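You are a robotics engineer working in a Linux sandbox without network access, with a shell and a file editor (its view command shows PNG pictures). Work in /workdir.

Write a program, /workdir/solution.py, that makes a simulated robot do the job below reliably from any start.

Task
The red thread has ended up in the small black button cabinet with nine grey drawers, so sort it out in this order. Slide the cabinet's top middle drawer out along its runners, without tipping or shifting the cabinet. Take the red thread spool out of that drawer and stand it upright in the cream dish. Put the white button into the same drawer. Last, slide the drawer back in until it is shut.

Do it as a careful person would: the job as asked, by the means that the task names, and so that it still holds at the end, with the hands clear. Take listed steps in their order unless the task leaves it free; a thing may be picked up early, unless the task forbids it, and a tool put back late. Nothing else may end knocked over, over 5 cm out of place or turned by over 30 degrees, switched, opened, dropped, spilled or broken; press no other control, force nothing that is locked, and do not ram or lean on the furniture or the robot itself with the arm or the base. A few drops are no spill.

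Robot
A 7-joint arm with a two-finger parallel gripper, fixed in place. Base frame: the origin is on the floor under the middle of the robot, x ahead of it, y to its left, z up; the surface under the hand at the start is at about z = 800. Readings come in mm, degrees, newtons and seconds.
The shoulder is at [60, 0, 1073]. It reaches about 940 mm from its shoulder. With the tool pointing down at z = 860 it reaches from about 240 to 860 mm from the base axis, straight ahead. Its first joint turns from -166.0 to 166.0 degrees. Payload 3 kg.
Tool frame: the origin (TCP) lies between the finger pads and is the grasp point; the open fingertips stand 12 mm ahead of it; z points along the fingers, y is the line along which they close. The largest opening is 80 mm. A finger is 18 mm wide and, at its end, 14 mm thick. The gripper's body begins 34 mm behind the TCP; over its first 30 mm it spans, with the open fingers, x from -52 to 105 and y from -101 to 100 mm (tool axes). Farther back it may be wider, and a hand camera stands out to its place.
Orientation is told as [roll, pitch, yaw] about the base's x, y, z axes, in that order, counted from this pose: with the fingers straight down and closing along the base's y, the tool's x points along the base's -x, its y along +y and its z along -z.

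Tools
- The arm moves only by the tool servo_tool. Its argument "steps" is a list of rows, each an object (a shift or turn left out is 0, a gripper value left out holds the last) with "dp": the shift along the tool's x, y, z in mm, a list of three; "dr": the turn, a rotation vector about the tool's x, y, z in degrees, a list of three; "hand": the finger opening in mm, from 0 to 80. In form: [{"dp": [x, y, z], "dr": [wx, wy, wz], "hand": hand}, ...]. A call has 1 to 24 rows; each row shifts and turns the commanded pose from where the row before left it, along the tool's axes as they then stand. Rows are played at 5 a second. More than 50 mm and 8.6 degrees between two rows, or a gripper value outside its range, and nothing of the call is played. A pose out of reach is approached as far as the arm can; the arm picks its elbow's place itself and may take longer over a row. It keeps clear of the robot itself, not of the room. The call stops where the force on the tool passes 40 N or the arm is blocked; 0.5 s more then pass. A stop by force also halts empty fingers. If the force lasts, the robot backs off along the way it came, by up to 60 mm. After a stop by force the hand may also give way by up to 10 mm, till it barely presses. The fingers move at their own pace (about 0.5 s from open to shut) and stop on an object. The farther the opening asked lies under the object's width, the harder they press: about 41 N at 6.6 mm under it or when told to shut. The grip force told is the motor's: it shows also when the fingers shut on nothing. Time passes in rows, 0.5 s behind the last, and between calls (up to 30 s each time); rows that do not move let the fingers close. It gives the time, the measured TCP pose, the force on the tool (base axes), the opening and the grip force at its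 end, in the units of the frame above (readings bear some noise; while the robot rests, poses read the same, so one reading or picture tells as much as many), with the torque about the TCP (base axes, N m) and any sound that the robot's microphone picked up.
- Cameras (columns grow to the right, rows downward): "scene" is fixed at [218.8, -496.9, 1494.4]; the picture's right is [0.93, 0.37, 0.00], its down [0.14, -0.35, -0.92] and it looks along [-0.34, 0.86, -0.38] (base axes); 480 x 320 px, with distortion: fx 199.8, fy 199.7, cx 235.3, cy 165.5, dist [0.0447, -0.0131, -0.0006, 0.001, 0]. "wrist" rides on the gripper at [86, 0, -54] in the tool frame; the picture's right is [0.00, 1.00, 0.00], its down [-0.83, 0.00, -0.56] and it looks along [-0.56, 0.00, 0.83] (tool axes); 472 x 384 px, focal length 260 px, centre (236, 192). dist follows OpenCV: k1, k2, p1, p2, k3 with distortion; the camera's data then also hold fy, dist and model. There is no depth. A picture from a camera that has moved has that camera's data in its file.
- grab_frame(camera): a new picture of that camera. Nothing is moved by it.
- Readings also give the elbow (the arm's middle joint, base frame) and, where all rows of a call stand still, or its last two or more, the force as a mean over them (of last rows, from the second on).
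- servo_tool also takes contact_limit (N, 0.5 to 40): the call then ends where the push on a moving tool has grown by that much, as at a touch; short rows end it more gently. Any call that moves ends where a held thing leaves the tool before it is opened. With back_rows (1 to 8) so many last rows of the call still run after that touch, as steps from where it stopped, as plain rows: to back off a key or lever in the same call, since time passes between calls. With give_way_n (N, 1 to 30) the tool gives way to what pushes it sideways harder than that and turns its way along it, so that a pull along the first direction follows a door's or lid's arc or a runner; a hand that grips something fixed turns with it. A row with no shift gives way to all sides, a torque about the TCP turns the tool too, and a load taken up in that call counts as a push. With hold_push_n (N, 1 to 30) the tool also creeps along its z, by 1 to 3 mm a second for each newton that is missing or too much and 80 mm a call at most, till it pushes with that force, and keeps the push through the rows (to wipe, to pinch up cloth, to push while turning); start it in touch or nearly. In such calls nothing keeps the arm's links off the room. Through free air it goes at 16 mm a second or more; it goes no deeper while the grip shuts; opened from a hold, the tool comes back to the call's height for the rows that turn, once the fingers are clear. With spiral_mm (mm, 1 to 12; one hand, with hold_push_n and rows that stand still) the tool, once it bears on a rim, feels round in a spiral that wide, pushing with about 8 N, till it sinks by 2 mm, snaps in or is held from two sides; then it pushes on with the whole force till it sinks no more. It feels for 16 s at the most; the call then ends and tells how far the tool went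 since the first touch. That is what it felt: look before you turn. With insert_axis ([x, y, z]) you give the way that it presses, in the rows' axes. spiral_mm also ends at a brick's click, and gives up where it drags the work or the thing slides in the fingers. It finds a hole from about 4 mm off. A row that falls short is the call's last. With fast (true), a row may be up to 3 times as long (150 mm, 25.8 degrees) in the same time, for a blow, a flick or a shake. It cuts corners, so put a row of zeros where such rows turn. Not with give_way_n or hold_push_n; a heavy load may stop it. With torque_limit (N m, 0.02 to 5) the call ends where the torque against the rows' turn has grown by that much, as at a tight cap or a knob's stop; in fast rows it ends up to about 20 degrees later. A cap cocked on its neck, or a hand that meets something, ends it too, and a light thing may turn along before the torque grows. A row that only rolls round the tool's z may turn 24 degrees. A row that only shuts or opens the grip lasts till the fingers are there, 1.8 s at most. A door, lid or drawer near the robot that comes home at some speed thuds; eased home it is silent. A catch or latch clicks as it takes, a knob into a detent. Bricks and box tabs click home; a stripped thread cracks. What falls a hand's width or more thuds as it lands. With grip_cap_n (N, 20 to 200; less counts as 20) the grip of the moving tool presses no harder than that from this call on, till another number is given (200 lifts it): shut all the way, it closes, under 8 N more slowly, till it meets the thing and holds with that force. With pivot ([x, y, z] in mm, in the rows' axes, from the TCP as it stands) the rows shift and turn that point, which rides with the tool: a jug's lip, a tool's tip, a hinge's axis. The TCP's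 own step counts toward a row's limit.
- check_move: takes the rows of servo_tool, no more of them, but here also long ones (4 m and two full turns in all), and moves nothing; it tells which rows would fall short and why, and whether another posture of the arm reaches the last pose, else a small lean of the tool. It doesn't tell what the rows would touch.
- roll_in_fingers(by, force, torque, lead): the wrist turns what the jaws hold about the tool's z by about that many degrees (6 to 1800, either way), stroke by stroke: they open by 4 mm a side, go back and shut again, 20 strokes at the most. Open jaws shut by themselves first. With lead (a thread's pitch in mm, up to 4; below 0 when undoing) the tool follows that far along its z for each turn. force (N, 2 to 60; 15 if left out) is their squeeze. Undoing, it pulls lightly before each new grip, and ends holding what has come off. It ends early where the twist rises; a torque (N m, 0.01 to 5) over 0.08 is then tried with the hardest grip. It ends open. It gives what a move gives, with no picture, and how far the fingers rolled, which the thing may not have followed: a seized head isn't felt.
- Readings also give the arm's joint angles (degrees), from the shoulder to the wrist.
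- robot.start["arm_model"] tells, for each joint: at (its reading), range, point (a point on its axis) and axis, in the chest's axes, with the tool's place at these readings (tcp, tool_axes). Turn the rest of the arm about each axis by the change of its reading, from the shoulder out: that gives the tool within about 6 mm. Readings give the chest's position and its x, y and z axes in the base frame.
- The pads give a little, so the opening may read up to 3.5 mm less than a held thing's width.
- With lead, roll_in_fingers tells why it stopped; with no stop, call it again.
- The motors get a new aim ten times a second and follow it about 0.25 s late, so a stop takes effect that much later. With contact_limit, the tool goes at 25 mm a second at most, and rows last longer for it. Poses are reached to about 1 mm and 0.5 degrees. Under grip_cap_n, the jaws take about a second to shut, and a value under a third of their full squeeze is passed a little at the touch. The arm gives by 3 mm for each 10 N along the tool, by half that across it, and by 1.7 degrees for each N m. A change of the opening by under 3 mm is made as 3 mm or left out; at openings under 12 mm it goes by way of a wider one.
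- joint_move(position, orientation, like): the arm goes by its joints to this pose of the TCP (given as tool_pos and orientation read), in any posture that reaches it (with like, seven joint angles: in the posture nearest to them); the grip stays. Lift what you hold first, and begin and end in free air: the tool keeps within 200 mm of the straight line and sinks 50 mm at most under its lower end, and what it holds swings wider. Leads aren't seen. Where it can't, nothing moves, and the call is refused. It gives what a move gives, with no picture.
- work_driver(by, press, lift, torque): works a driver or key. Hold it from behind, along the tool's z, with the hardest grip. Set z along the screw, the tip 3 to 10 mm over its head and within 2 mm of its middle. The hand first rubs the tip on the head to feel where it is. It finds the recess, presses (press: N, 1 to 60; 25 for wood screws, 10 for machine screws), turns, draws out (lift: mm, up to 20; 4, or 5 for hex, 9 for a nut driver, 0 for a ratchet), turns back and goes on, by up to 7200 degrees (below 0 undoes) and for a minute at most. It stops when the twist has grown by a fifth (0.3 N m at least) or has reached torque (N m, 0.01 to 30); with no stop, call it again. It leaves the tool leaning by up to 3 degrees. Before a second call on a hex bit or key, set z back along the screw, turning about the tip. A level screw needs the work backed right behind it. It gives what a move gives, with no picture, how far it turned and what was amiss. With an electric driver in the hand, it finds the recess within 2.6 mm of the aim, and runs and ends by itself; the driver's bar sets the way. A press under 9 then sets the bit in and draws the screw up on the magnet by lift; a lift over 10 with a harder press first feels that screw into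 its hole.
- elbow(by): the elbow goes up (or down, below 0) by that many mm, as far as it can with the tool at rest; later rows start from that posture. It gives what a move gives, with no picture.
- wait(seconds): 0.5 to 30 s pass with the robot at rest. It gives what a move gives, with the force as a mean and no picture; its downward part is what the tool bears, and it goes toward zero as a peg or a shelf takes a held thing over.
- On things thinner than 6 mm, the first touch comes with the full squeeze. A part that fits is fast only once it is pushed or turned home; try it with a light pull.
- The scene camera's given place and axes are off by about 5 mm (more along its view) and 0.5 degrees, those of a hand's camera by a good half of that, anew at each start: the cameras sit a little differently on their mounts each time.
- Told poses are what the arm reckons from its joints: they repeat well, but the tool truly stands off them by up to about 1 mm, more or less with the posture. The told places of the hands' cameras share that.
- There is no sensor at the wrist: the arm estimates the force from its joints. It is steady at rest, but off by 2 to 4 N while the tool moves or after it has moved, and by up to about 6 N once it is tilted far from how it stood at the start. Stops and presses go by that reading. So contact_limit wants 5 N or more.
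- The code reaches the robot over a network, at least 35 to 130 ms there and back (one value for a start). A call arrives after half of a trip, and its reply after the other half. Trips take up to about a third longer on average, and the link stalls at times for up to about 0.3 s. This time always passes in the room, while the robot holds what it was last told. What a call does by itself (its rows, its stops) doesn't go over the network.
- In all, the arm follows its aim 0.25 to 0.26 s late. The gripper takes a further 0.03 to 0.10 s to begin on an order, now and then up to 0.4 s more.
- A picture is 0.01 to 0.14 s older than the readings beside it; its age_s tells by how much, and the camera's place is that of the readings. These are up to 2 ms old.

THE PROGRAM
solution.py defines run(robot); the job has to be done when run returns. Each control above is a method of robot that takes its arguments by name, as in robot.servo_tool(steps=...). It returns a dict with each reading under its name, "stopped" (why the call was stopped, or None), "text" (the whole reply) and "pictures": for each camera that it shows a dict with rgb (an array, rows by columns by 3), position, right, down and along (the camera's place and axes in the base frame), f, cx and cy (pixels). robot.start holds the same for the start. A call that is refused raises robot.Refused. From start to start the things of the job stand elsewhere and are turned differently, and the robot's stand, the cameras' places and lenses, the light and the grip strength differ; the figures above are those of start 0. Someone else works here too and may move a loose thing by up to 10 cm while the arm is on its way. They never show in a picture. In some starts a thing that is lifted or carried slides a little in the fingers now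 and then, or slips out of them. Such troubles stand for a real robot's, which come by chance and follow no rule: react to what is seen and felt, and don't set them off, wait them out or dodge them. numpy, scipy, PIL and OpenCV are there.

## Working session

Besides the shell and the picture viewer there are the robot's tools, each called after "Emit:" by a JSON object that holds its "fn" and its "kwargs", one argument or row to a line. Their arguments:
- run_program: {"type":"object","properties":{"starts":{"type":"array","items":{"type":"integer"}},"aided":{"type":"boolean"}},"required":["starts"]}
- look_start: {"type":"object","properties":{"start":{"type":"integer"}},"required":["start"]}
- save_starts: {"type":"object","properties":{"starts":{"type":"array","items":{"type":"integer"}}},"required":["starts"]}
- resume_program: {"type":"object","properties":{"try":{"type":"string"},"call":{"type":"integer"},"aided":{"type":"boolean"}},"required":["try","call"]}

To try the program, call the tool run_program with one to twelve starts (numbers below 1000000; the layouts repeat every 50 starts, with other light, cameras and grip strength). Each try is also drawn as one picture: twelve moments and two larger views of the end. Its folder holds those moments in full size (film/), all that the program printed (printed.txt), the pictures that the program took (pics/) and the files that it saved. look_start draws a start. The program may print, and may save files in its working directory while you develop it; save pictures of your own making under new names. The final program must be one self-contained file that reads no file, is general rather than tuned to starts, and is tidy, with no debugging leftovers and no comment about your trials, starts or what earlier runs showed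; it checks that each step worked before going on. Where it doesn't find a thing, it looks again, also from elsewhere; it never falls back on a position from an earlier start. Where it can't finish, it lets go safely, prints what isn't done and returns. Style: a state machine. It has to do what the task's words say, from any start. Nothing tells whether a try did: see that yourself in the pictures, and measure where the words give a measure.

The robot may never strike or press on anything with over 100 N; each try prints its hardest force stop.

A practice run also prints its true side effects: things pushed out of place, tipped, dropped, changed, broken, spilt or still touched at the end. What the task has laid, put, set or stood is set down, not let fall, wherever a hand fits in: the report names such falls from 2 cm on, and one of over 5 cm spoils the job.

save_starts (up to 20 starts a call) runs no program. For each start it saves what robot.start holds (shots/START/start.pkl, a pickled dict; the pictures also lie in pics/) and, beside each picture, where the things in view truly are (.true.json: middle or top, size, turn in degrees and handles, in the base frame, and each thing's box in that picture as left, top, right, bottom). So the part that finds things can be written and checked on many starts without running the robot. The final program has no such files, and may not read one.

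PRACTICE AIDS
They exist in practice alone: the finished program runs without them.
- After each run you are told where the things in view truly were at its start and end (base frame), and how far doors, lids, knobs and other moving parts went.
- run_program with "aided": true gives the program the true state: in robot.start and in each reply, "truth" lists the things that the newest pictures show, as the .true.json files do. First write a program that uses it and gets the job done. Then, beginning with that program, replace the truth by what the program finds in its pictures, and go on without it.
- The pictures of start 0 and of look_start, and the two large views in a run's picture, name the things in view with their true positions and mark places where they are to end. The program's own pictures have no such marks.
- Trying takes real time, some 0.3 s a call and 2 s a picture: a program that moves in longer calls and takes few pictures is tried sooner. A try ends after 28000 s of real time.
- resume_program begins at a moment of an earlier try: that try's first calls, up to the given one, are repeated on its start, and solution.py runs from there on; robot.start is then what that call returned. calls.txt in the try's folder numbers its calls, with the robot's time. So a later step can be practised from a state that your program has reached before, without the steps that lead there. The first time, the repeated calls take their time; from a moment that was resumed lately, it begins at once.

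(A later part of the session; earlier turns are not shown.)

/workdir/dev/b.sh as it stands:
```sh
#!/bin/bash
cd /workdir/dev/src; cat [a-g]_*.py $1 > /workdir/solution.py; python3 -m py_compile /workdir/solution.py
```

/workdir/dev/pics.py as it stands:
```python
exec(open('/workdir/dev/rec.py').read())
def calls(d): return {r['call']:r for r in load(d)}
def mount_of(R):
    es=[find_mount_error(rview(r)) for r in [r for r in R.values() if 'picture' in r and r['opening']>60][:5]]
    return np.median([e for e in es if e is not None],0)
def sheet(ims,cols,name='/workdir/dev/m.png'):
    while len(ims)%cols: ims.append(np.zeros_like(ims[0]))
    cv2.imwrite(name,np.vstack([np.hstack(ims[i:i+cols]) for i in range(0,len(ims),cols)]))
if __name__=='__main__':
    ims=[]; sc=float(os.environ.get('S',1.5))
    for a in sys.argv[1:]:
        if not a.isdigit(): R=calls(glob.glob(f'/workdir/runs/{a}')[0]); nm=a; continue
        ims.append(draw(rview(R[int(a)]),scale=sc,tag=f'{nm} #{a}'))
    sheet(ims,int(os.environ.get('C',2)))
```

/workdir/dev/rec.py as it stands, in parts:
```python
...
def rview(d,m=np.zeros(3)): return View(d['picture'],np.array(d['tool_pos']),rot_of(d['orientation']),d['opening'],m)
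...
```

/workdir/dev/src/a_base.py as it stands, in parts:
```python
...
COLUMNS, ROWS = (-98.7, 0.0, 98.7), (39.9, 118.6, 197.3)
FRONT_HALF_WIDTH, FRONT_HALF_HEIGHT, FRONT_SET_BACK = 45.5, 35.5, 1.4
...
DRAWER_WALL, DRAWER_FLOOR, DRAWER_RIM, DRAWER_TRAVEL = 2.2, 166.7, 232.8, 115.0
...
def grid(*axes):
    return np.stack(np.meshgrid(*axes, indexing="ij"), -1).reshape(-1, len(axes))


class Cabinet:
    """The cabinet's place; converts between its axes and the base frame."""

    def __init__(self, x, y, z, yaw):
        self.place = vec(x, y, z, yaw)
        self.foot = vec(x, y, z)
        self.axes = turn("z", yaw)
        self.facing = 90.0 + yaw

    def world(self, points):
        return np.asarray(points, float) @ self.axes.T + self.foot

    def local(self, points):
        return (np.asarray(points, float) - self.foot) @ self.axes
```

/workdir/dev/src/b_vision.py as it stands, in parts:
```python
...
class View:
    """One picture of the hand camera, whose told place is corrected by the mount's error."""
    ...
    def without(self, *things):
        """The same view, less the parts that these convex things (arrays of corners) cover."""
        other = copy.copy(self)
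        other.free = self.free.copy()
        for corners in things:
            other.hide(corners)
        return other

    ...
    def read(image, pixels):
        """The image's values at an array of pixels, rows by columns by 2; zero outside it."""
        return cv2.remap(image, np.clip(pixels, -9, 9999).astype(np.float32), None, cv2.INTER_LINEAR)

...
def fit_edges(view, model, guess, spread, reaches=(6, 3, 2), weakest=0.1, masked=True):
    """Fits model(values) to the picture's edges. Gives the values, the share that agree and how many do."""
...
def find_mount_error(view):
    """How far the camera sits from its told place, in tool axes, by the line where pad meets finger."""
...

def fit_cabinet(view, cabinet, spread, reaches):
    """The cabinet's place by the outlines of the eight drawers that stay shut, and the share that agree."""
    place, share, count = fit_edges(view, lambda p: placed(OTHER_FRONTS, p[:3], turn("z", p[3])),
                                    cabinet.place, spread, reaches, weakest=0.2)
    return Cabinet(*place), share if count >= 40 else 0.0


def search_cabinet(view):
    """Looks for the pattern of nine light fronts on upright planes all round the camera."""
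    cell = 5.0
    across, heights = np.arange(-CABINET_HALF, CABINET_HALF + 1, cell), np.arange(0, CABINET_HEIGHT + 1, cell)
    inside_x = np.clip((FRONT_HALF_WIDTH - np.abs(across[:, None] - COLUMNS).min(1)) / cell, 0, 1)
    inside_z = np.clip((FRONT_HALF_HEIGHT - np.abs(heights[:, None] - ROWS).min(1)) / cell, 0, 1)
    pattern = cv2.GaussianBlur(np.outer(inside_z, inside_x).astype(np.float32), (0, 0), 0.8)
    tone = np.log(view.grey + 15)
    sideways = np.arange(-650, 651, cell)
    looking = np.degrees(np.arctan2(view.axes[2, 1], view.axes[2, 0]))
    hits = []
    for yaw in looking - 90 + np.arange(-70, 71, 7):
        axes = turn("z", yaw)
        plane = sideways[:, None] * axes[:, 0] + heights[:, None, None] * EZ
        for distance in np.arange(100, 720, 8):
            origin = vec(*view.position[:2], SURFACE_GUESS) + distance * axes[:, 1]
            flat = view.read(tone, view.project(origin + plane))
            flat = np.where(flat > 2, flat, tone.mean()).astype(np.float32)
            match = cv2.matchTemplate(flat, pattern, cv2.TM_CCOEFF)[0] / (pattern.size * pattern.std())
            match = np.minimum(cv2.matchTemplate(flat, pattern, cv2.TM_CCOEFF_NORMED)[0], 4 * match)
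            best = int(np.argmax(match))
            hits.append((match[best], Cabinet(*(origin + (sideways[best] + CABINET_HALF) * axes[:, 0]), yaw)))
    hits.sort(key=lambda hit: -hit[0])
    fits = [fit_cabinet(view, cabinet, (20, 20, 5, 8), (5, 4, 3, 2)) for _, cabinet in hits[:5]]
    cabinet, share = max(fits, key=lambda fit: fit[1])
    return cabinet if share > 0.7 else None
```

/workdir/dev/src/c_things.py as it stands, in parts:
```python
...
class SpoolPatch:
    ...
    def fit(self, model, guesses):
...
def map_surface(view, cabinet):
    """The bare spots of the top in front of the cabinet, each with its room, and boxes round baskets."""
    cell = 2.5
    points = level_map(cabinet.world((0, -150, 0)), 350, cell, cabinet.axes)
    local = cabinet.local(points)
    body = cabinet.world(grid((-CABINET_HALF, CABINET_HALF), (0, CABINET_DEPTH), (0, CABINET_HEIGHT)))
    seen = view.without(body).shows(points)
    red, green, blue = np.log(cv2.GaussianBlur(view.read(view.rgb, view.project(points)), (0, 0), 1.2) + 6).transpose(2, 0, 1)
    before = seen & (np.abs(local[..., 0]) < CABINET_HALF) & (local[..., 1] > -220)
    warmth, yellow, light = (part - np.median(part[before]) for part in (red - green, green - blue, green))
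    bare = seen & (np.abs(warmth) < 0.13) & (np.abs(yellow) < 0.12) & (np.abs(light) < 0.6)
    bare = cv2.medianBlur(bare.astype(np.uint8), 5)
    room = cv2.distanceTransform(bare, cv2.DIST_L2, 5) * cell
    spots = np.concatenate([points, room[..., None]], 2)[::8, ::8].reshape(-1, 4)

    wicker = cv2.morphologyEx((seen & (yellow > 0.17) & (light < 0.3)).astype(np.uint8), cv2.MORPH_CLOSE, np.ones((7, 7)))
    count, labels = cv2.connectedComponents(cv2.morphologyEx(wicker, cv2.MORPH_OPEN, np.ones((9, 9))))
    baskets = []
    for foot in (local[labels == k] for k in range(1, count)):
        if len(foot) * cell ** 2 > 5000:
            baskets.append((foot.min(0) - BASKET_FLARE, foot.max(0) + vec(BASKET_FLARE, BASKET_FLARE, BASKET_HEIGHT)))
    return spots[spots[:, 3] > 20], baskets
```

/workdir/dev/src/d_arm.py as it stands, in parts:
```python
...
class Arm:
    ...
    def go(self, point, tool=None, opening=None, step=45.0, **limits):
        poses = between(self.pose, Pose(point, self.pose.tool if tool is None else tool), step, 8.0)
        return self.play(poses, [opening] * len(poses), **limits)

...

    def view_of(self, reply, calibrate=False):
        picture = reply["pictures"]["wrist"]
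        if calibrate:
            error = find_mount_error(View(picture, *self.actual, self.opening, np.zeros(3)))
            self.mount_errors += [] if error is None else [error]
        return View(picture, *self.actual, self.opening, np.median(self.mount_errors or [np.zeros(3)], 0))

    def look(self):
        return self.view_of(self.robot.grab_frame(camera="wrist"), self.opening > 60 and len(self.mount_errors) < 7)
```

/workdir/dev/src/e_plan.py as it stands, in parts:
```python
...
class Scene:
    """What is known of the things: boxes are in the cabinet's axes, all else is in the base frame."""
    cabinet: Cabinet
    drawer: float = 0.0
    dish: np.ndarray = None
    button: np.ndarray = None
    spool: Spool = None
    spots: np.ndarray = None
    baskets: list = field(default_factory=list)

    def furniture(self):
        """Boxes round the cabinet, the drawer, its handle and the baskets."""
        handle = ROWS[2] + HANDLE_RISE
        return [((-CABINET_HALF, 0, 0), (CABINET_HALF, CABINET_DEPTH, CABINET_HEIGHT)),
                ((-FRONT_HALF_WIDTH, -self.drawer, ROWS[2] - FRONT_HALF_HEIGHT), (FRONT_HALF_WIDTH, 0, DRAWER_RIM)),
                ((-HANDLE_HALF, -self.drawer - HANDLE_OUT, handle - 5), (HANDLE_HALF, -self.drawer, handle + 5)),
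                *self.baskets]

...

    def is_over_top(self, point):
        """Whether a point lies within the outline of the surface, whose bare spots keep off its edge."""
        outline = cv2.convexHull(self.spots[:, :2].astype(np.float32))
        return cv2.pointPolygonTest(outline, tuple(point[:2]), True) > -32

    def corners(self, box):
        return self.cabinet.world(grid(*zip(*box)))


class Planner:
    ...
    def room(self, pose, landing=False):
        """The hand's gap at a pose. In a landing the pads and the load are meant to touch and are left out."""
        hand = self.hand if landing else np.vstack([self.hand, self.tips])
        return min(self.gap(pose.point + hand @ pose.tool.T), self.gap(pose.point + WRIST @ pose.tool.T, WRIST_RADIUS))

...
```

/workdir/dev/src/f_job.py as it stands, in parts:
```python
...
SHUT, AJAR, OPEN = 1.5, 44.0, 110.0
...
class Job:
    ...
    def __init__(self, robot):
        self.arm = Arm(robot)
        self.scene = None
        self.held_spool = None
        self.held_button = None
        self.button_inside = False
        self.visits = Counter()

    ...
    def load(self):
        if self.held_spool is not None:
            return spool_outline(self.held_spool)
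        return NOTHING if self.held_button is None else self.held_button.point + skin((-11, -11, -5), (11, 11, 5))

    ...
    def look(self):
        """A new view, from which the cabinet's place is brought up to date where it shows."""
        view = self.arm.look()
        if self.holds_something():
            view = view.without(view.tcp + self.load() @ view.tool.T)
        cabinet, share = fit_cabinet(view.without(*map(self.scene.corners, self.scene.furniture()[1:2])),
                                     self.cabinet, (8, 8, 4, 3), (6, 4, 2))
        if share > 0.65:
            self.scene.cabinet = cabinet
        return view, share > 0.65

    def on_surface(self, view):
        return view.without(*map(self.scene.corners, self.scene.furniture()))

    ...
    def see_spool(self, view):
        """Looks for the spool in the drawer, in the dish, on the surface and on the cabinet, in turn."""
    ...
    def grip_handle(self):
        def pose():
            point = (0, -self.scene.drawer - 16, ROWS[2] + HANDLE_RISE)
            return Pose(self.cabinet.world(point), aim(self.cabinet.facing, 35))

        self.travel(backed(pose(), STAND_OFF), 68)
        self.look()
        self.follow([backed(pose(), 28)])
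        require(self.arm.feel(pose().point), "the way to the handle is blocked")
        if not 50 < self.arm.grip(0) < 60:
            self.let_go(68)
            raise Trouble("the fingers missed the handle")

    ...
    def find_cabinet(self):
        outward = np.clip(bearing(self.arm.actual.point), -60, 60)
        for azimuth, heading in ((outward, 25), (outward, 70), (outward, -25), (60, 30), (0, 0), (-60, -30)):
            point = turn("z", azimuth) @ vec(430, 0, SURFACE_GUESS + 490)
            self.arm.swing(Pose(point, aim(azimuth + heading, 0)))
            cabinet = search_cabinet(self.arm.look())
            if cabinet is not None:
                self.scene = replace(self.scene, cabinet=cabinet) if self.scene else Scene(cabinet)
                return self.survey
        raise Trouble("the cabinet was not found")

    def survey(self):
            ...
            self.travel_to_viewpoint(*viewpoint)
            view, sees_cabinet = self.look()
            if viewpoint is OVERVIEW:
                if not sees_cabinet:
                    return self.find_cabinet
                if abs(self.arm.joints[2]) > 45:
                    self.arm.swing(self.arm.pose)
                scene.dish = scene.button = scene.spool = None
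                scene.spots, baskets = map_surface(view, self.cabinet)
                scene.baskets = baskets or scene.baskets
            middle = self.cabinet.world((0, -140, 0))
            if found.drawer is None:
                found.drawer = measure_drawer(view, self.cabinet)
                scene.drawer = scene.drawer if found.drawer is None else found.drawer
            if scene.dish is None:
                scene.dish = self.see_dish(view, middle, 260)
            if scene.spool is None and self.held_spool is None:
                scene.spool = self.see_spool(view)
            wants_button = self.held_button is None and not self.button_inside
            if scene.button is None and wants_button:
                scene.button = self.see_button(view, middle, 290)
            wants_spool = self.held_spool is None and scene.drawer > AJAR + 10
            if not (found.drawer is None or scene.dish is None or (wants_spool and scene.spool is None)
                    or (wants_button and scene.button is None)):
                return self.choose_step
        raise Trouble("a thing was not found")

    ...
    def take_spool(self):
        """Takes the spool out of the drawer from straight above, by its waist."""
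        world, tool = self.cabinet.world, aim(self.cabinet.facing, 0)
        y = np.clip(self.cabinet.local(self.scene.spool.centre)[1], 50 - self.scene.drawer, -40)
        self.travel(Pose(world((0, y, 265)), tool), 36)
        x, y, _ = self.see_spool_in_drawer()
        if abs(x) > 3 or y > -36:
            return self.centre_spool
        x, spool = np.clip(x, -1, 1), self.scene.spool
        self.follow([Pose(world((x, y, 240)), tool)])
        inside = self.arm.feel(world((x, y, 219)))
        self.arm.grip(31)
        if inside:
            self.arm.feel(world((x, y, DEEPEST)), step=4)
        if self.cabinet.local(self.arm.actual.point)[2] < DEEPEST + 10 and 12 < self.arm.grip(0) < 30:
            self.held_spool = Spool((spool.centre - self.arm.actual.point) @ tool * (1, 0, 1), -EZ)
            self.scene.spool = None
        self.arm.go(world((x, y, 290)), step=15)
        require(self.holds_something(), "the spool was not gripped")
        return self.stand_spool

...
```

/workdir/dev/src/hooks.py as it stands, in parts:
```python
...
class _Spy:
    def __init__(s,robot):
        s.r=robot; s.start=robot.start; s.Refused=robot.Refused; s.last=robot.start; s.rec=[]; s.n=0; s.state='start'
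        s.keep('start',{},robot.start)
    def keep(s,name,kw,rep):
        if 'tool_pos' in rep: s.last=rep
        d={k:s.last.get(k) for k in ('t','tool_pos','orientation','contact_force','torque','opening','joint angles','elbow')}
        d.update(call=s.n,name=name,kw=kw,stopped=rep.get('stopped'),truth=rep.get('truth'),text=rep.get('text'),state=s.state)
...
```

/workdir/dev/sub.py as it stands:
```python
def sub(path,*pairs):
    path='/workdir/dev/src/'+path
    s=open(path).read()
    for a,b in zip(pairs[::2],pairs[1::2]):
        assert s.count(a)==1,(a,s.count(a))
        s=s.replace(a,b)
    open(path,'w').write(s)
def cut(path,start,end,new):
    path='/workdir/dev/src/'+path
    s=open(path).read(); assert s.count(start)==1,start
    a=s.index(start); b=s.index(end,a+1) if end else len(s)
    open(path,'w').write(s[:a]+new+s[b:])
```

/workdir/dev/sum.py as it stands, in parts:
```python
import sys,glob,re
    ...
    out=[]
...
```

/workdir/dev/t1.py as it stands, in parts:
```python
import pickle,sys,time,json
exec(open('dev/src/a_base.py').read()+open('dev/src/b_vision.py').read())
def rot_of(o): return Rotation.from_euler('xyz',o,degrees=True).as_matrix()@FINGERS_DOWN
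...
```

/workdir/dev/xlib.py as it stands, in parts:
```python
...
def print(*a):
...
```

Emit:
{"fn": "run_program", "kwargs": {
  "starts": [14,15],
  "aided": true
}}

```text
start 14: the program ran to its end; ended at 114 s after 78 calls; force stops 0; side effects: none; picture: runs/015_start14/film.png
truly, at the start (base frame, mm): top centre drawer of the button cabinet middle [230.0, 718.0, 987.0], slid to 0.0 (shut 0.0, open 115.0); button dish top [310.0, 483.0, 806.0], turned -95.0 degrees
truly, at the end (base frame, mm): top centre drawer of the button cabinet middle [232.0, 723.0, 987.0], slid to 0.1 (shut 0.0, open 115.0); thread spool middle [310.0, 482.0, 828.0], turned -178.0 degrees; button dish top [310.0, 483.0, 806.0], turned -95.0 degrees; top right drawer of the button cabinet middle [331.0, 724.0, 987.0], slid to 0.0 (shut 0.0, open 115.0); top left drawer of the button cabinet middle [133.0, 722.0, 987.0], slid to 0.0 (shut 0.0, open 115.0); button middle [231.0, 752.0, 968.0], turned -90.0 degrees; button dish middle [310.0, 483.0, 813.0], turned -95.0 degrees; middle centre drawer of the button cabinet middle [232.0, 723.0, 908.0], slid to 0.0 (shut 0.0, open 115.0); button cabinet middle [232.0, 730.0, 920.0], turned -90.0 degrees; middle right drawer of the button cabinet middle [331.0, 724.0, 908.0], slid to 0.0 (shut 0.0, open 115.0); middle left drawer of the button cabinet middle [133.0, 722.0, 908.0], slid to 0.0 (shut 0.0, open 115.0); button middle [450.0, 420.0, 802.0], turned -90.0 degrees; bottom centre drawer of the button cabinet middle [232.0, 723.0, 830.0], slid to 0.0 (shut 0.0, open 115.0); bottom right drawer of the button cabinet middle [331.0, 724.0, 830.0], slid to 0.0 (shut 0.0, open 115.0); bottom left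 drawer of the button cabinet middle [133.0, 722.0, 830.0], slid to 0.0 (shut 0.0, open 115.0)
truly, parts that move: top centre drawer of the button cabinet slides from 0 (shut) to 115 (open) mm: 0 at the start, 0 to 109.7 on the way, 0.1 at the end; top right drawer of the button cabinet slides from 0 (shut) to 115 (open) mm: 0 at the start, 0 to 0 on the way, 0 at the end; top left drawer of the button cabinet slides from 0 (shut) to 115 (open) mm: 0 at the start, 0 to 0 on the way, 0 at the end; middle centre drawer of the button cabinet slides from 0 (shut) to 115 (open) mm: 0 at the start, 0 to 0 on the way, 0 at the end; middle right drawer of the button cabinet slides from 0 (shut) to 115 (open) mm: 0 at the start, 0 to 0 on the way, 0 at the end; middle left drawer of the button cabinet slides from 0 (shut) to 115 (open) mm: 0 at the start, 0 to 0 on the way, 0 at the end; bottom centre drawer of the button cabinet slides from 0 (shut) to 115 (open) mm: 0 at the start, 0 to 0 on the way, 0 at the end; bottom right drawer of the button cabinet slides from 0 (shut) to 115 (open) mm: 0 at the start, 0 to 0 on the way, 0 at the end
Done: the spool stands in the dish, the white button is in the drawer, and the drawer is shut.

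start 15: the program ran to its end; ended at 144 s after 98 calls; force stops 0; side effects: none; picture: runs/015_start15/film.png
truly, at the start (base frame, mm): top centre drawer of the button cabinet middle [230.0, 668.0, 987.0], slid to 0.0 (shut 0.0, open 115.0); button dish top [239.0, 434.0, 806.0], turned 169.0 degrees; button middle [302.0, 339.0, 802.0], turned 31.0 degrees
truly, at the end (base frame, mm): top centre drawer of the button cabinet middle [231.0, 671.0, 987.0], slid to 0.0 (shut 0.0, open 115.0); thread spool middle [239.0, 432.0, 828.0], turned -49.0 degrees; button dish top [239.0, 434.0, 806.0], turned 169.0 degrees; top right drawer of the button cabinet middle [330.0, 671.0, 987.0], slid to 0.0 (shut 0.0, open 115.0); top left drawer of the button cabinet middle [132.0, 672.0, 987.0], slid to 0.0 (shut 0.0, open 115.0); button dish middle [239.0, 434.0, 813.0], turned 169.0 degrees; middle centre drawer of the button cabinet middle [231.0, 671.0, 908.0], slid to 0.0 (shut 0.0, open 115.0); button cabinet middle [231.0, 678.0, 920.0], turned -90.0 degrees; middle right drawer of the button cabinet middle [330.0, 671.0, 908.0], slid to 0.0 (shut 0.0, open 115.0); middle left drawer of the button cabinet middle [132.0, 672.0, 908.0], slid to 0.0 (shut 0.0, open 115.0); bottom centre drawer of the button cabinet middle [231.0, 671.0, 830.0], slid to 0.0 (shut 0.0, open 115.0); button middle [450.0, 370.0, 802.0], turned -90.0 degrees; bottom right drawer of the button cabinet middle [330.0, 671.0, 830.0], slid to 0.0 (shut 0.0, open 115.0); bottom left drawer of the button cabinet middle [132.0, 672.0, 830.0], slid to 0.0 (shut 0.0, open 115.0)
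truly, parts that move: top centre drawer of the button cabinet slides from 0 (shut) to 115 (open) mm: 0 at the start, 0 to 110.3 on the way, 0 at the end; top right drawer of the button cabinet slides from 0 (shut) to 115 (open) mm: 0 at the start, 0 to 0 on the way, 0 at the end; top left drawer of the button cabinet slides from 0 (shut) to 115 (open) mm: 0 at the start, 0 to 0 on the way, 0 at the end; middle centre drawer of the button cabinet slides from 0 (shut) to 115 (open) mm: 0 at the start, 0 to 0 on the way, 0 at the end; middle right drawer of the button cabinet slides from 0 (shut) to 115 (open) mm: 0 at the start, 0 to 0 on the way, 0 at the end; middle left drawer of the button cabinet slides from 0 (shut) to 115 (open) mm: 0 at the start, 0 to 0 on the way, 0 at the end; bottom centre drawer of the button cabinet slides from 0 (shut) to 115 (open) mm: 0 at the start, 0 to 0 on the way, 0 at the end; bottom right drawer of the button cabinet slides from 0 (shut) to 115 (open) mm: 0 at the start, 0 to 0 on the way, 0 at the end
Done: the spool stands in the dish, the white button is in the drawer, and the drawer is shut.
```

```bash
cd /workdir && python3 dev/sum.py 015; for s in 14 15; do sed -n '/STATE centre_spool/,/STATE stand_spool/p' runs/015_start$s/log.txt | cut -c1-170 | head -32; done
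```

```text
015_start14 find . pull spread . takeS standS . pickB putB . shut .
015_start15 find . pickS <<'the spool has moved')>> . pull spread . takeS standS parkS pickS (cpu7) standS . pickB putB . shut [#94 heard: thud] .
```

```bash
cd /workdir && sed -n 1,14p runs/015_start15/log.txt | cut -c1-300; head -30 runs/014_start14/calls.txt | cut -c1-150; python3 - <<'EOF'
import pickle
with open('/workdir/runs/014_start14/rec.pkl','rb') as f: d=pickle.load(f)
print(d['arm_model'], d['chest position'], d['chest axes'])
with open('/workdir/runs/014_start15/rec.pkl','rb') as f: d=pickle.load(f)
print(d['arm_model'], d['chest position'], d['chest axes'])
EOF
C=2 S=1.6 python3 dev/pics.py 015_start15 4
```

```text
STATE find_cabinet
  #1 joint 2.4 [312.1, 296.1, 1290.6] [0, 0, 69] F [1.7, 2.1, 1.1] op 80.0 q [48, -28, 1, 114, 0, 94, -20] 
  #2 picture d=0.0 button[302, 339, 802]
STATE survey
  #3 servo 6.0 [230.0, 410.7, 1150.0] [0, 8, 89] F [0.6, 0.3, 1.1] op 80.0 q [56, -16, 12, 123, 0, 80, -23] 
  #4 picture d=0.0 spool[230, 645, 988]t0 button[302, 339, 802] dish[239, 434, 813] cab[230, 675, 920]y-90.0t0 button[450, 370, 802]
  SEEN cab [230.5, 593.9, 801.7, -0.3] d 0.5 dish [238.8, 432.9, 808.2] [9.1, -161.0, 6.5] button [301.6, 337.9, 803.7] [72.3, -255.7, 2.0] spool [201.6, 306.3, 823.2] [0.0, 0.0, 1.0] baskets [[[185.0, -172.0, -22.0], [372.0, 95.0, 135.0]]]
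STATE pick_spool
  #5 servo 11.8 [218.5, 302.9, 884.9] [0, -15, 165] F [1.3, 3.1, 0.0] op 44.0 q [70, -11, -12, 163, 22, 34, -125] 
  #6 picture d=0.0 button[302, 339, 802] dish[239, 434, 813] cab[230, 675, 920]y-90.0t0
TROUBLE pick_spool Trouble('the spool has moved')
STATE survey
  #7 servo 14.6 [230.5, 410.1, 1151.6] [0, 8, 89] F [0.2, 1.9, -2.4] op 80.0 q [55, -17, 12, 123, 0, 80, -23] 
  #8 picture d=0.0 spool[230, 645, 988]t0 button[302, 339, 802] dish[239, 434, 813] cab[230, 675, 920]y-90.0t0 button[450, 370, 802]
1 2.0 s joint_move
2 2.1 s grab_frame
3 6.9 s servo_tool
4 6.9 s grab_frame
5 7.9 s elbow
6 10.1 s servo_tool
7 10.2 s grab_frame
8 11.8 s servo_tool
9 13.5 s servo_tool
10 14.9 s servo_tool
11 15.7 s servo_tool
12 17.3 s servo_tool
13 18.7 s servo_tool
14 19.8 s servo_tool
15 19.9 s grab_frame
16 23.0 s servo_tool
17 25.1 s servo_tool
18 29.9 s servo_tool
19 30.9 s servo_tool
20 32.1 s servo_tool
21 35.1 s servo_tool
22 35.2 s grab_frame
23 36.1 s elbow
24 37.7 s servo_tool
25 37.8 s grab_frame
26 39.3 s servo_tool
27 39.4 s grab_frame
28 40.3 s elbow
29 42.1 s servo_tool
30 42.1 s grab_frame
{'at': [23.92, -16.4, 2.73, 101.02, 0.78, 95.37, 26.51], 'range': [[-164.0, 164.0], [-99.0, 99.0], [-164.0, 164.0], [6.0, 174.0], [-164.0, 164.0], [-33.0, 179.0], [-209.0, 119.0]], 'point': [[60.0, 0.0, 0.0], [60.0, 0.0, 0.0], [-21.5, -36.2, 303.1], [49.1, -0.5, 326.4], [383.6, 168.2, 444.4], [383.6, 168.2, 444.4], [462.2, 207.6, 337.4]], 'axis': [[0.0, 0.0, 1.0], [-0.4054, 0.9141, 0.0], [-0.2581, -0.1145, 0.9593], [-0.4467, 0.8946, -0.0134], [0.8902, 0.4459, 0.0935], [-0.4478, 0.8941, 0.0001], [-0.0001, 0.0, -1.0]], 'slides': [False, False, False, False, False, False, False], 'tcp': [462.2, 207.6, 237.4], 'tool_axes': [[-1.0, -0.0017, 0.0001], [-0.0017, 1.0, 0.0],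 [-0.0001, 0.0, -1.0]]} [0.1, -0.0, 1072.9] [[1.0, 0.0, 0.0], [0.0, 1.0, 0.0], [0.0, 0.0, 1.0]]
{'at': [42.88, -32.04, 4.83, 117.13, 2.59, 94.8, 47.11], 'range': [[-164.0, 164.0], [-99.0, 99.0], [-164.0, 164.0], [6.0, 174.0], [-164.0, 164.0], [-33.0, 179.0], [-209.0, 119.0]], 'point': [[60.0, 0.0, 0.0], [60.0, 0.0, 0.0], [-62.9, -114.1, 267.9], [-16.5, -61.6, 311.5], [236.1, 216.6, 425.8], [236.1, 216.6, 425.8], [295.8, 281.2, 318.8]], 'axis': [[0.0, 0.0, 1.0], [-0.6805, 0.7328, 0.0], [-0.3888, -0.361, 0.8476], [-0.7304, 0.6816, -0.0447], [0.6771, 0.7311, 0.0839], [-0.7337, 0.6795, 0.0003], [-0.0001, 0.0004, -1.0]], 'slides': [False, False, False, False, False, False, False], 'tcp': [295.8, 281.3, 218.8], 'tool_axes': [[-1.0, -0.0016, 0.0001], [-0.0016, 1.0, 0.0004], [-0.0001, 0.0004, -1.0]]} [0.0, -0.1, 1072.9] [[1.0, 0.0, 0.0], [0.0, 1.0, 0.0], [0.0, 0.0, 1.0]]
```

View /workdir/dev/m.png

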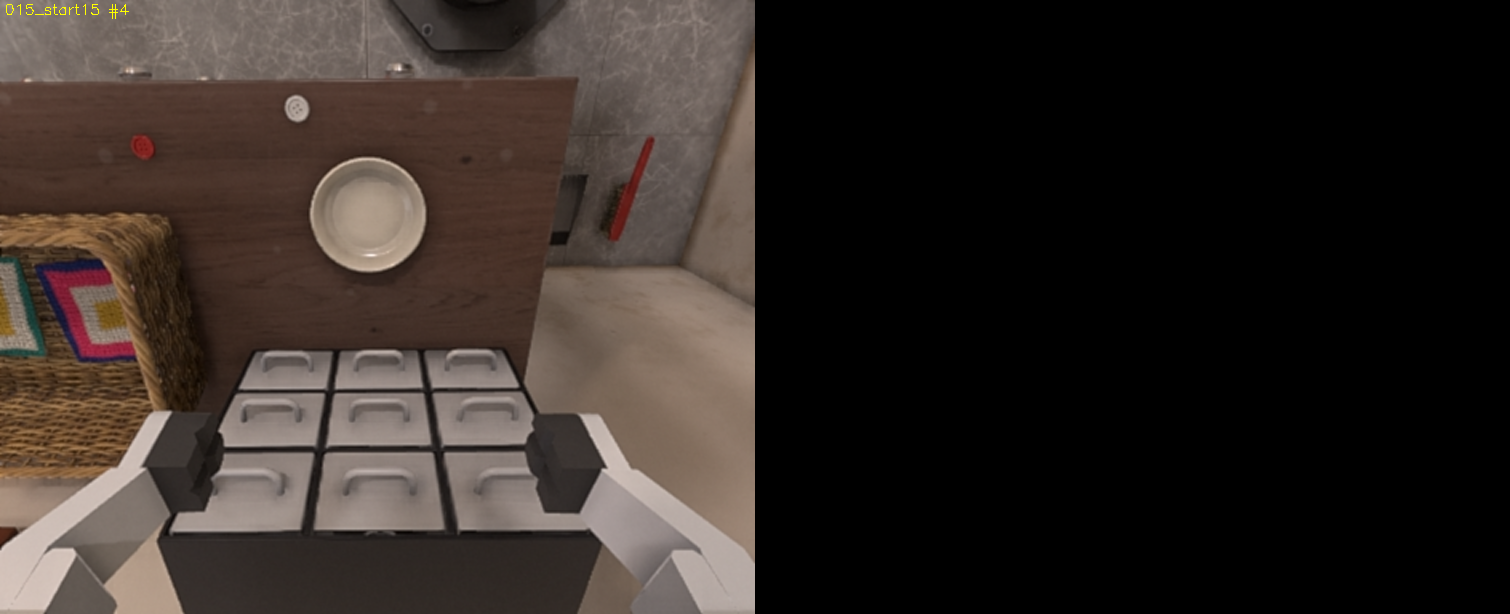

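```bash
cd /workdir && cat > /tmp/e.py <<'EOF'
exec(open('/workdir/dev/sub.py').read())
sub('c_things.py','"""The bare spots of the top in front of the cabinet, each with its room, and boxes round baskets."""',
'"""The outline of the top in front of the cabinet, its bare spots, each with its room, and boxes round baskets."""',
'''    spots = np.concatenate([points, room[..., None]], 2)[::8, ::8].reshape(-1, 4)
''','''    spots = np.concatenate([points, room[..., None]], 2)[::8, ::8].reshape(-1, 4)
    _, patches = cv2.connectedComponents((room > 2 * cell).astype(np.uint8))
    outline = cv2.convexHull(points[patches == np.argmax(np.bincount(patches[before & (patches > 0)]))][:, :2].astype(np.float32))
''','''    return spots[spots[:, 3] > 20], baskets
''','''    return outline, spots[spots[:, 3] > 20], baskets
''')
cut('e_plan.py','    def is_over_top','    def corners','''    def is_over_top(self, point):
        return cv2.pointPolygonTest(self.outline, tuple(point[:2]), True) > -3

''')
sub('e_plan.py','    spots: np.ndarray = None\n','    outline: np.ndarray = None\n    spots: np.ndarray = None\n')
sub('f_job.py','scene.spots, baskets = map_surface','scene.outline, scene.spots, baskets = map_surface',
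'''            if scene.spool is None and self.held_spool is None:
                scene.spool = self.see_spool(view)
''','''            wants_spool = self.held_spool is None and (self.spool_taken or scene.drawer > AJAR + 10)
            if scene.spool is None and wants_spool:
                scene.spool = self.see_spool(view)
''','''            wants_spool = self.held_spool is None and scene.drawer > AJAR + 10
''','','''        self.button_inside = False
''','''        self.spool_taken = False
        self.button_inside = False
''','''            self.scene.spool = None
        self.arm.go(world((x, y, 290))''','''            self.scene.spool, self.spool_taken = None, True
        self.arm.go(world((x, y, 290))''')
sub('hooks.py','''s.state='start'
''','''s.state='start'
        if 'arm_model' not in s.start:
            s.start=dict(robot.wait(seconds=0.5)); s.start['pictures']=robot.grab_frame(camera='wrist')['pictures']; s.last=s.start
            s.start.update({'arm_model':{'at': [23.92, -16.4, 2.73, 101.02, 0.78, 95.37, 26.51], 'range': [[-164.0, 164.0], [-99.0, 99.0], [-164.0, 164.0], [6.0, 174.0], [-164.0, 164.0], [-33.0, 179.0], [-209.0, 119.0]], 'point': [[60.0, 0.0, 0.0], [60.0, 0.0, 0.0], [-21.5, -36.2, 303.1], [49.1, -0.5, 326.4], [383.6, 168.2, 444.4], [383.6, 168.2, 444.4], [462.2, 207.6, 337.4]], 'axis': [[0.0, 0.0, 1.0], [-0.4054, 0.9141, 0.0], [-0.2581, -0.1145, 0.9593], [-0.4467, 0.8946, -0.0134], [0.8902, 0.4459, 0.0935], [-0.4478, 0.8941, 0.0001], [-0.0001, 0.0, -1.0]], 'tcp': [462.2, 207.6, 237.4], 'tool_axes': [[-1.0, -0.0017, 0.0001], [-0.0017, 1.0, 0.0], [-0.0001, 0.0, -1.0]]},'chest position':[0,0,1073.],'chest axes':np.eye(3).tolist()})
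''',"s.keep('start',{},robot.start)","s.keep('start',{},s.start)")
EOF
python3 /tmp/e.py && dev/b.sh hooks.py && echo ok
```

```text
ok
```

Emit:
{"fn": "resume_program", "kwargs": {
  "try": "014_start15",
  "call": 25,
  "aided": true
}}

```text
start 15: the program ran to its end; ended at 38 s after 0 calls; force stops 0; side effects: none; picture: runs/016_start15/film.png
truly, at the start (base frame, mm): top centre drawer of the button cabinet middle [230.0, 668.0, 987.0], slid to 0.0 (shut 0.0, open 115.0); button dish top [239.0, 434.0, 806.0], turned 169.0 degrees; button middle [302.0, 339.0, 802.0], turned 31.0 degrees
truly, at the end (base frame, mm): top centre drawer of the button cabinet middle [231.0, 561.0, 987.0], slid to 109.4 (shut 0.0, open 115.0); thread spool middle [249.0, 529.0, 988.0], turned -89.0 degrees; button dish top [239.0, 434.0, 806.0], turned 169.0 degrees; button middle [302.0, 339.0, 802.0], turned 31.0 degrees; button middle [231.0, 591.0, 968.0], turned -90.0 degrees; top right drawer of the button cabinet middle [330.0, 671.0, 987.0], slid to 0.0 (shut 0.0, open 115.0); top left drawer of the button cabinet middle [132.0, 671.0, 987.0], slid to 0.0 (shut 0.0, open 115.0); button dish middle [239.0, 434.0, 813.0], turned 169.0 degrees; middle centre drawer of the button cabinet middle [231.0, 671.0, 908.0], slid to 0.0 (shut 0.0, open 115.0); button cabinet middle [231.0, 677.0, 920.0], turned -90.0 degrees; middle right drawer of the button cabinet middle [330.0, 671.0, 908.0], slid to 0.0 (shut 0.0, open 115.0); middle left drawer of the button cabinet middle [132.0, 671.0, 908.0], slid to 0.0 (shut 0.0, open 115.0); bottom centre drawer of the button cabinet middle [231.0, 671.0, 830.0], slid to 0.0 (shut 0.0, open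 115.0); button middle [450.0, 370.0, 802.0], turned -90.0 degrees; bottom right drawer of the button cabinet middle [330.0, 671.0, 830.0], slid to 0.0 (shut 0.0, open 115.0); bottom left drawer of the button cabinet middle [132.0, 671.0, 830.0], slid to 0.0 (shut 0.0, open 115.0)
truly, parts that move: top centre drawer of the button cabinet slides from 0 (shut) to 115 (open) mm: 0 at the start, 0 to 109.4 on the way, 109.4 at the end; top right drawer of the button cabinet slides from 0 (shut) to 115 (open) mm: 0 at the start, 0 to 0 on the way, 0 at the end; top left drawer of the button cabinet slides from 0 (shut) to 115 (open) mm: 0 at the start, 0 to 0 on the way, 0 at the end; middle centre drawer of the button cabinet slides from 0 (shut) to 115 (open) mm: 0 at the start, 0 to 0 on the way, 0 at the end; middle right drawer of the button cabinet slides from 0 (shut) to 115 (open) mm: 0 at the start, 0 to 0 on the way, 0 at the end; middle left drawer of the button cabinet slides from 0 (shut) to 115 (open) mm: 0 at the start, 0 to 0 on the way, 0 at the end; bottom centre drawer of the button cabinet slides from 0 (shut) to 115 (open) mm: 0 at the start, 0 to 0 on the way, 0 at the end; bottom right drawer of the button cabinet slides from 0 (shut) to 115 (open) mm: 0 at the start, 0 to 0 on the way, 0 at the end
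CRASH Traceback (most recent call last):
  File "solution.py", line 1258, in run
    try: _run(_Spy(robot))
         ~~~~^^^^^^^^^^^^^
  File "solution.py", line 1192, in run
    Job(robot).run()
    ~~~^^^^^^^
  File "solution.py", line 756, in __init__
    self.arm = Arm(robot)
               ~~~^^^^^^^
  File "solution.py", line 507, in __init__
    self.view_of(robot.start, calibrate=True)
    ~~~~~~~~~~~~^^^^^^^^^^^^^^^^^^^^^^^^^^^^^
  File "solution.py", line 554, in view_of
    picture = reply["pictures"]["wrist"]
              ~~~~~~~~~~~~~~~~~^^^^^^^^^
KeyError: 'wrist'
```

```bash
cd /workdir && cat > /tmp/e.py <<'EOF'
exec(open('/workdir/dev/sub.py').read())
sub('d_arm.py','''        self.view_of(robot.start, calibrate=True)
''','''        self.look()
''')
cut('d_arm.py','    def view_of(self',None,'''    def look(self):
        """A new view. The first ones with open fingers also tell how the camera sits on its mount."""
        picture = self.robot.grab_frame(camera="wrist")["pictures"]["wrist"]
        if self.opening > 60 and len(self.mount_errors) < 7:
            error = find_mount_error(View(picture, *self.actual, self.opening, np.zeros(3)))
            self.mount_errors += [] if error is None else [error]
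        return View(picture, *self.actual, self.opening, np.median(self.mount_errors or [np.zeros(3)], 0))


''')
cut('hooks.py',"        if 'arm_model' not in s.start:","        s.keep('start'",'')
EOF
python3 /tmp/e.py && dev/b.sh hooks.py && echo ok
```

```text
ok
```

Emit:
{"fn": "resume_program", "kwargs": {
  "try": "014_start15",
  "call": 25,
  "aided": true
}}

```text
start 15: the program ran to its end; ended at 144 s after 49 calls; force stops 0; side effects: none; picture: runs/017_start15/film.png
truly, at the start (base frame, mm): top centre drawer of the button cabinet middle [230.0, 668.0, 987.0], slid to 0.0 (shut 0.0, open 115.0); button dish top [239.0, 434.0, 806.0], turned 169.0 degrees; button middle [302.0, 339.0, 802.0], turned 31.0 degrees
truly, at the end (base frame, mm): top centre drawer of the button cabinet middle [231.0, 561.0, 987.0], slid to 109.4 (shut 0.0, open 115.0); button dish top [239.0, 434.0, 806.0], turned 169.0 degrees
truly, parts that move: top centre drawer of the button cabinet slides from 0 (shut) to 115 (open) mm: 0 at the start, 0 to 109.4 on the way, 109.4 at the end; top right drawer of the button cabinet slides from 0 (shut) to 115 (open) mm: 0 at the start, 0 to 0 on the way, 0 at the end; top left drawer of the button cabinet slides from 0 (shut) to 115 (open) mm: 0 at the start, 0 to 0 on the way, 0 at the end; middle centre drawer of the button cabinet slides from 0 (shut) to 115 (open) mm: 0 at the start, 0 to 0 on the way, 0 at the end; middle right drawer of the button cabinet slides from 0 (shut) to 115 (open) mm: 0 at the start, 0 to 0 on the way, 0 at the end; middle left drawer of the button cabinet slides from 0 (shut) to 115 (open) mm: 0 at the start, 0 to 0 on the way, 0 at the end; bottom centre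 drawer of the button cabinet slides from 0 (shut) to 115 (open) mm: 0 at the start, 0 to 0 on the way, 0 at the end; bottom right drawer of the button cabinet slides from 0 (shut) to 115 (open) mm: 0 at the start, 0 to 0 on the way, 0 at the end
Not done, as the cabinet was not found.
```

```bash
cd /workdir && python3 dev/sum.py 017; sed -n '/STATE centre_spool/,/STATE stand_spool/p' runs/017_start15/log.txt | cut -c1-170 | head -42
```

```text
017_start15 find <<'the cabinet was not found')>> find <<'the cabinet was not found')>> find <<'the cabinet was not found')>> find <<'the cabinet was not found')>> give_up
```

```bash
cd /workdir && C=3 S=1.1 python3 dev/pics.py 017_start15 3 5 7 9 11 13
```

```text
(no output)
```

View /workdir/dev/m.png

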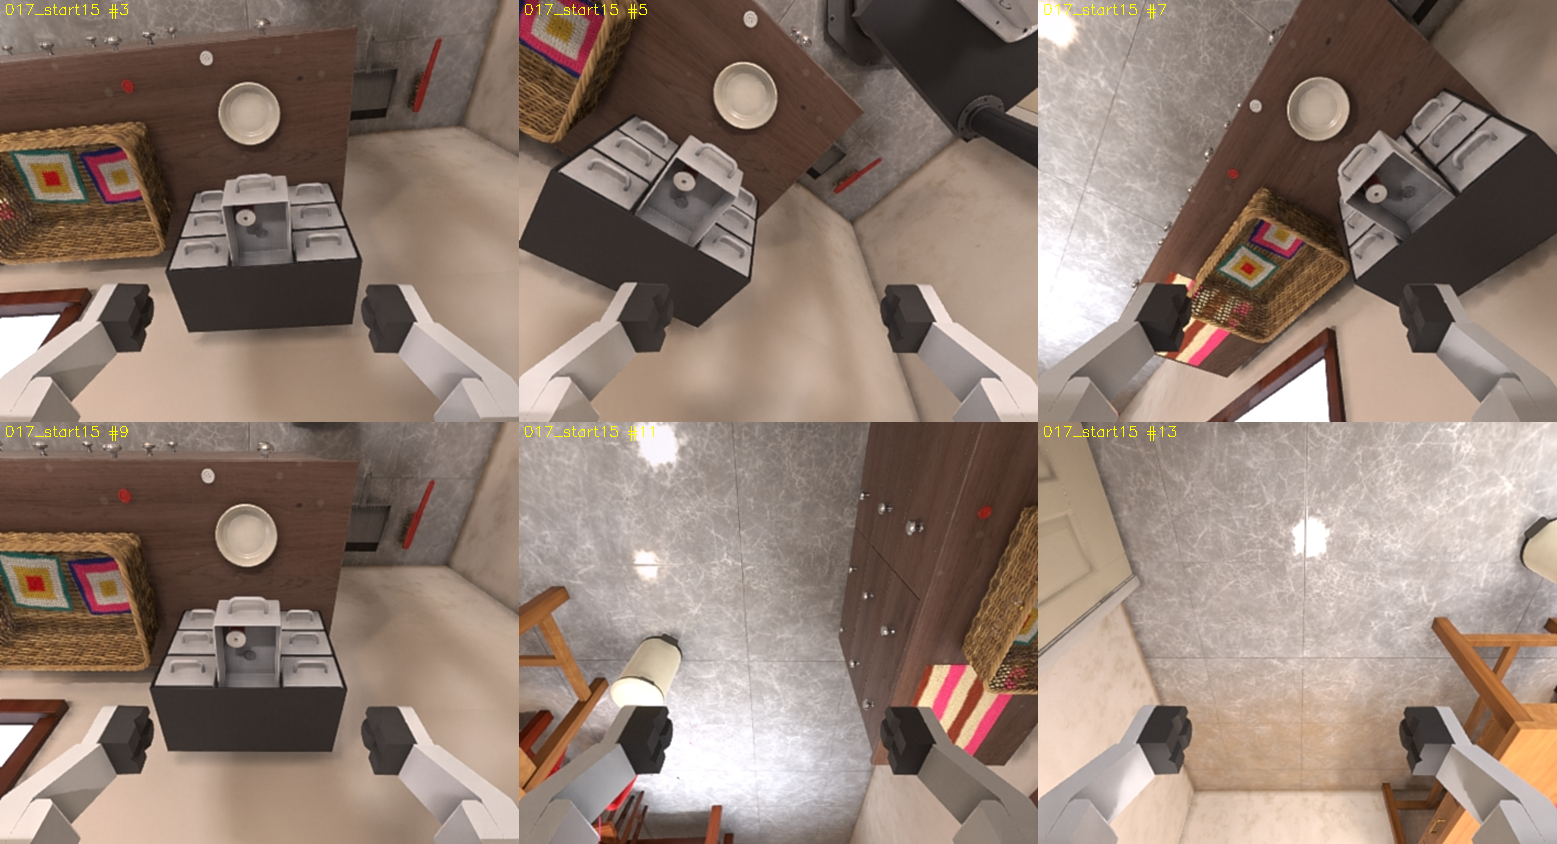

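```bash
cd /workdir && cat > /tmp/e.py <<'EOF'
exec(open('/workdir/dev/sub.py').read())
sub('a_base.py','''        return (np.asarray(points, float) - self.foot) @ self.axes
''','''        return (np.asarray(points, float) - self.foot) @ self.axes

    def corners(self, box):
        return self.world(grid(*zip(*box)))
''','''class Cabinet:''','''def drawer_box(out):
    return (-FRONT_HALF_WIDTH, -out, ROWS[2] - FRONT_HALF_HEIGHT), (FRONT_HALF_WIDTH, 0, DRAWER_RIM)


class Cabinet:''')
sub('b_vision.py','''def fit_cabinet(view, cabinet, spread, reaches):
''','''def fit_cabinet(view, cabinet, drawer, spread, reaches):
''','''    place, share, count = fit_edges(view, lambda p''','''    view = view.without(cabinet.corners(drawer_box(drawer)))
    place, share, count = fit_edges(view, lambda p''',
'''    fits = [fit_cabinet(view, cabinet, (20, 20, 5, 8), (5, 4, 3, 2)) for _, cabinet in hits[:5]]
    cabinet, share = max(fits, key=lambda fit: fit[1])
    return cabinet if share > 0.7 else None
''','''    for drawer in (0, DRAWER_TRAVEL):
        fits = [fit_cabinet(view, cabinet, drawer, (20, 20, 5, 8), (5, 4, 3, 2)) for _, cabinet in hits[:5]]
        cabinet, share = max(fits, key=lambda fit: fit[1])
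        if share > 0.7:
            return cabinet, drawer
    return None
''')
sub('e_plan.py','''                ((-FRONT_HALF_WIDTH, -self.drawer, ROWS[2] - FRONT_HALF_HEIGHT), (FRONT_HALF_WIDTH, 0, DRAWER_RIM)),
''','''                drawer_box(self.drawer),
''','''
    def corners(self, box):
        return self.cabinet.world(grid(*zip(*box)))
''','')
sub('f_job.py','''        cabinet, share = fit_cabinet(view.without(*map(self.scene.corners, self.scene.furniture()[1:2])),
                                     self.cabinet, (8, 8, 4, 3), (6, 4, 2))
''','''        cabinet, share = fit_cabinet(view, self.cabinet, self.scene.drawer, (8, 8, 4, 3), (6, 4, 2))
''','view.without(*map(self.scene.corners, self.scene.furniture()))','view.without(*map(self.cabinet.corners, self.scene.furniture()))',
'''            cabinet = search_cabinet(self.arm.look())
            if cabinet is not None:
                self.scene = replace(self.scene, cabinet=cabinet) if self.scene else Scene(cabinet)
''','''            found = search_cabinet(self.arm.look())
            if found:
                self.scene = Scene(*found)
''')
EOF
python3 /tmp/e.py && dev/b.sh hooks.py && cat > dev/t19.py <<'EOF'
exec(open('/workdir/dev/pics.py').read().split("if __name__")[0])
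R=calls('/workdir/runs/017_start15')
for k in (3,5,7,9,11,13):
    r=search_cabinet(rview(R[k])); print(k,r and (r[0].place.round(),r[1]))
EOF
python3 dev/t19.py
```

```text
3 (array([232., 596., 796.,  -0.]), 115.0)
5 (array([232., 596., 795.,  -0.]), 115.0)
7 (array([ 35., 597., 796.,  -0.]), 115.0)
9 (array([232., 596., 795.,  -1.]), 115.0)
11 None
13 None
```

Emit:
{"fn": "resume_program", "kwargs": {
  "try": "014_start15",
  "call": 25,
  "aided": true
}}

```text
start 15: the program ran to its end; ended at 131 s after 77 calls; force stops 0; side effects: none; picture: runs/018_start15/film.png
truly, at the start (base frame, mm): top centre drawer of the button cabinet middle [230.0, 668.0, 987.0], slid to 0.0 (shut 0.0, open 115.0); button dish top [239.0, 434.0, 806.0], turned 169.0 degrees; button middle [302.0, 339.0, 802.0], turned 31.0 degrees
truly, at the end (base frame, mm): top centre drawer of the button cabinet middle [231.0, 561.0, 987.0], slid to 109.4 (shut 0.0, open 115.0); thread spool middle [242.0, 533.0, 988.0], turned -89.0 degrees; button dish top [239.0, 434.0, 806.0], turned 169.0 degrees; top centre drawer of the button cabinet top [231.0, 545.0, 965.0], turned -90.0 degrees; button middle [231.0, 591.0, 968.0], turned -90.0 degrees; top left drawer of the button cabinet middle [132.0, 671.0, 987.0], slid to 0.0 (shut 0.0, open 115.0); top right drawer of the button cabinet middle [330.0, 671.0, 987.0], slid to 0.0 (shut 0.0, open 115.0); middle centre drawer of the button cabinet middle [231.0, 671.0, 908.0], slid to 0.0 (shut 0.0, open 115.0); button cabinet middle [231.0, 677.0, 920.0], turned -90.0 degrees; middle left drawer of the button cabinet middle [132.0, 671.0, 908.0], slid to 0.0 (shut 0.0, open 115.0); middle right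 drawer of the button cabinet middle [330.0, 671.0, 908.0], slid to 0.0 (shut 0.0, open 115.0); bottom centre drawer of the button cabinet middle [231.0, 671.0, 830.0], slid to 0.0 (shut 0.0, open 115.0); button dish middle [239.0, 434.0, 813.0], turned 169.0 degrees; bottom left drawer of the button cabinet middle [132.0, 671.0, 830.0], slid to 0.0 (shut 0.0, open 115.0); bottom right drawer of the button cabinet middle [330.0, 671.0, 830.0], slid to 0.0 (shut 0.0, open 115.0); crochet square middle [525.0, 540.0, 810.0], its own corners [[460.0, 596.0, 810.0], [469.0, 475.0, 810.0], [590.0, 484.0, 810.0], [581.0, 605.0, 810.0]], 100% lying open
truly, parts that move: top centre drawer of the button cabinet slides from 0 (shut) to 115 (open) mm: 0 at the start, 0 to 109.4 on the way, 109.4 at the end; top right drawer of the button cabinet slides from 0 (shut) to 115 (open) mm: 0 at the start, 0 to 0 on the way, 0 at the end; top left drawer of the button cabinet slides from 0 (shut) to 115 (open) mm: 0 at the start, 0 to 0 on the way, 0 at the end; middle centre drawer of the button cabinet slides from 0 (shut) to 115 (open) mm: 0 at the start, 0 to 0 on the way, 0 at the end; middle right drawer of the button cabinet slides from 0 (shut) to 115 (open) mm: 0 at the start, 0 to 0 on the way, 0 at the end; middle left drawer of the button cabinet slides from 0 (shut) to 115 (open) mm: 0 at the start, 0 to 0 on the way, 0 at the end; bottom centre drawer of the button cabinet slides from 0 (shut) to 115 (open) mm: 0 at the start, 0 to 0 on the way, 0 at the end; bottom right drawer of the button cabinet slides from 0 (shut) to 115 (open) mm: 0 at the start, 0 to 0 on the way, 0 at the end
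Not done, as the steps did not lead on.
```

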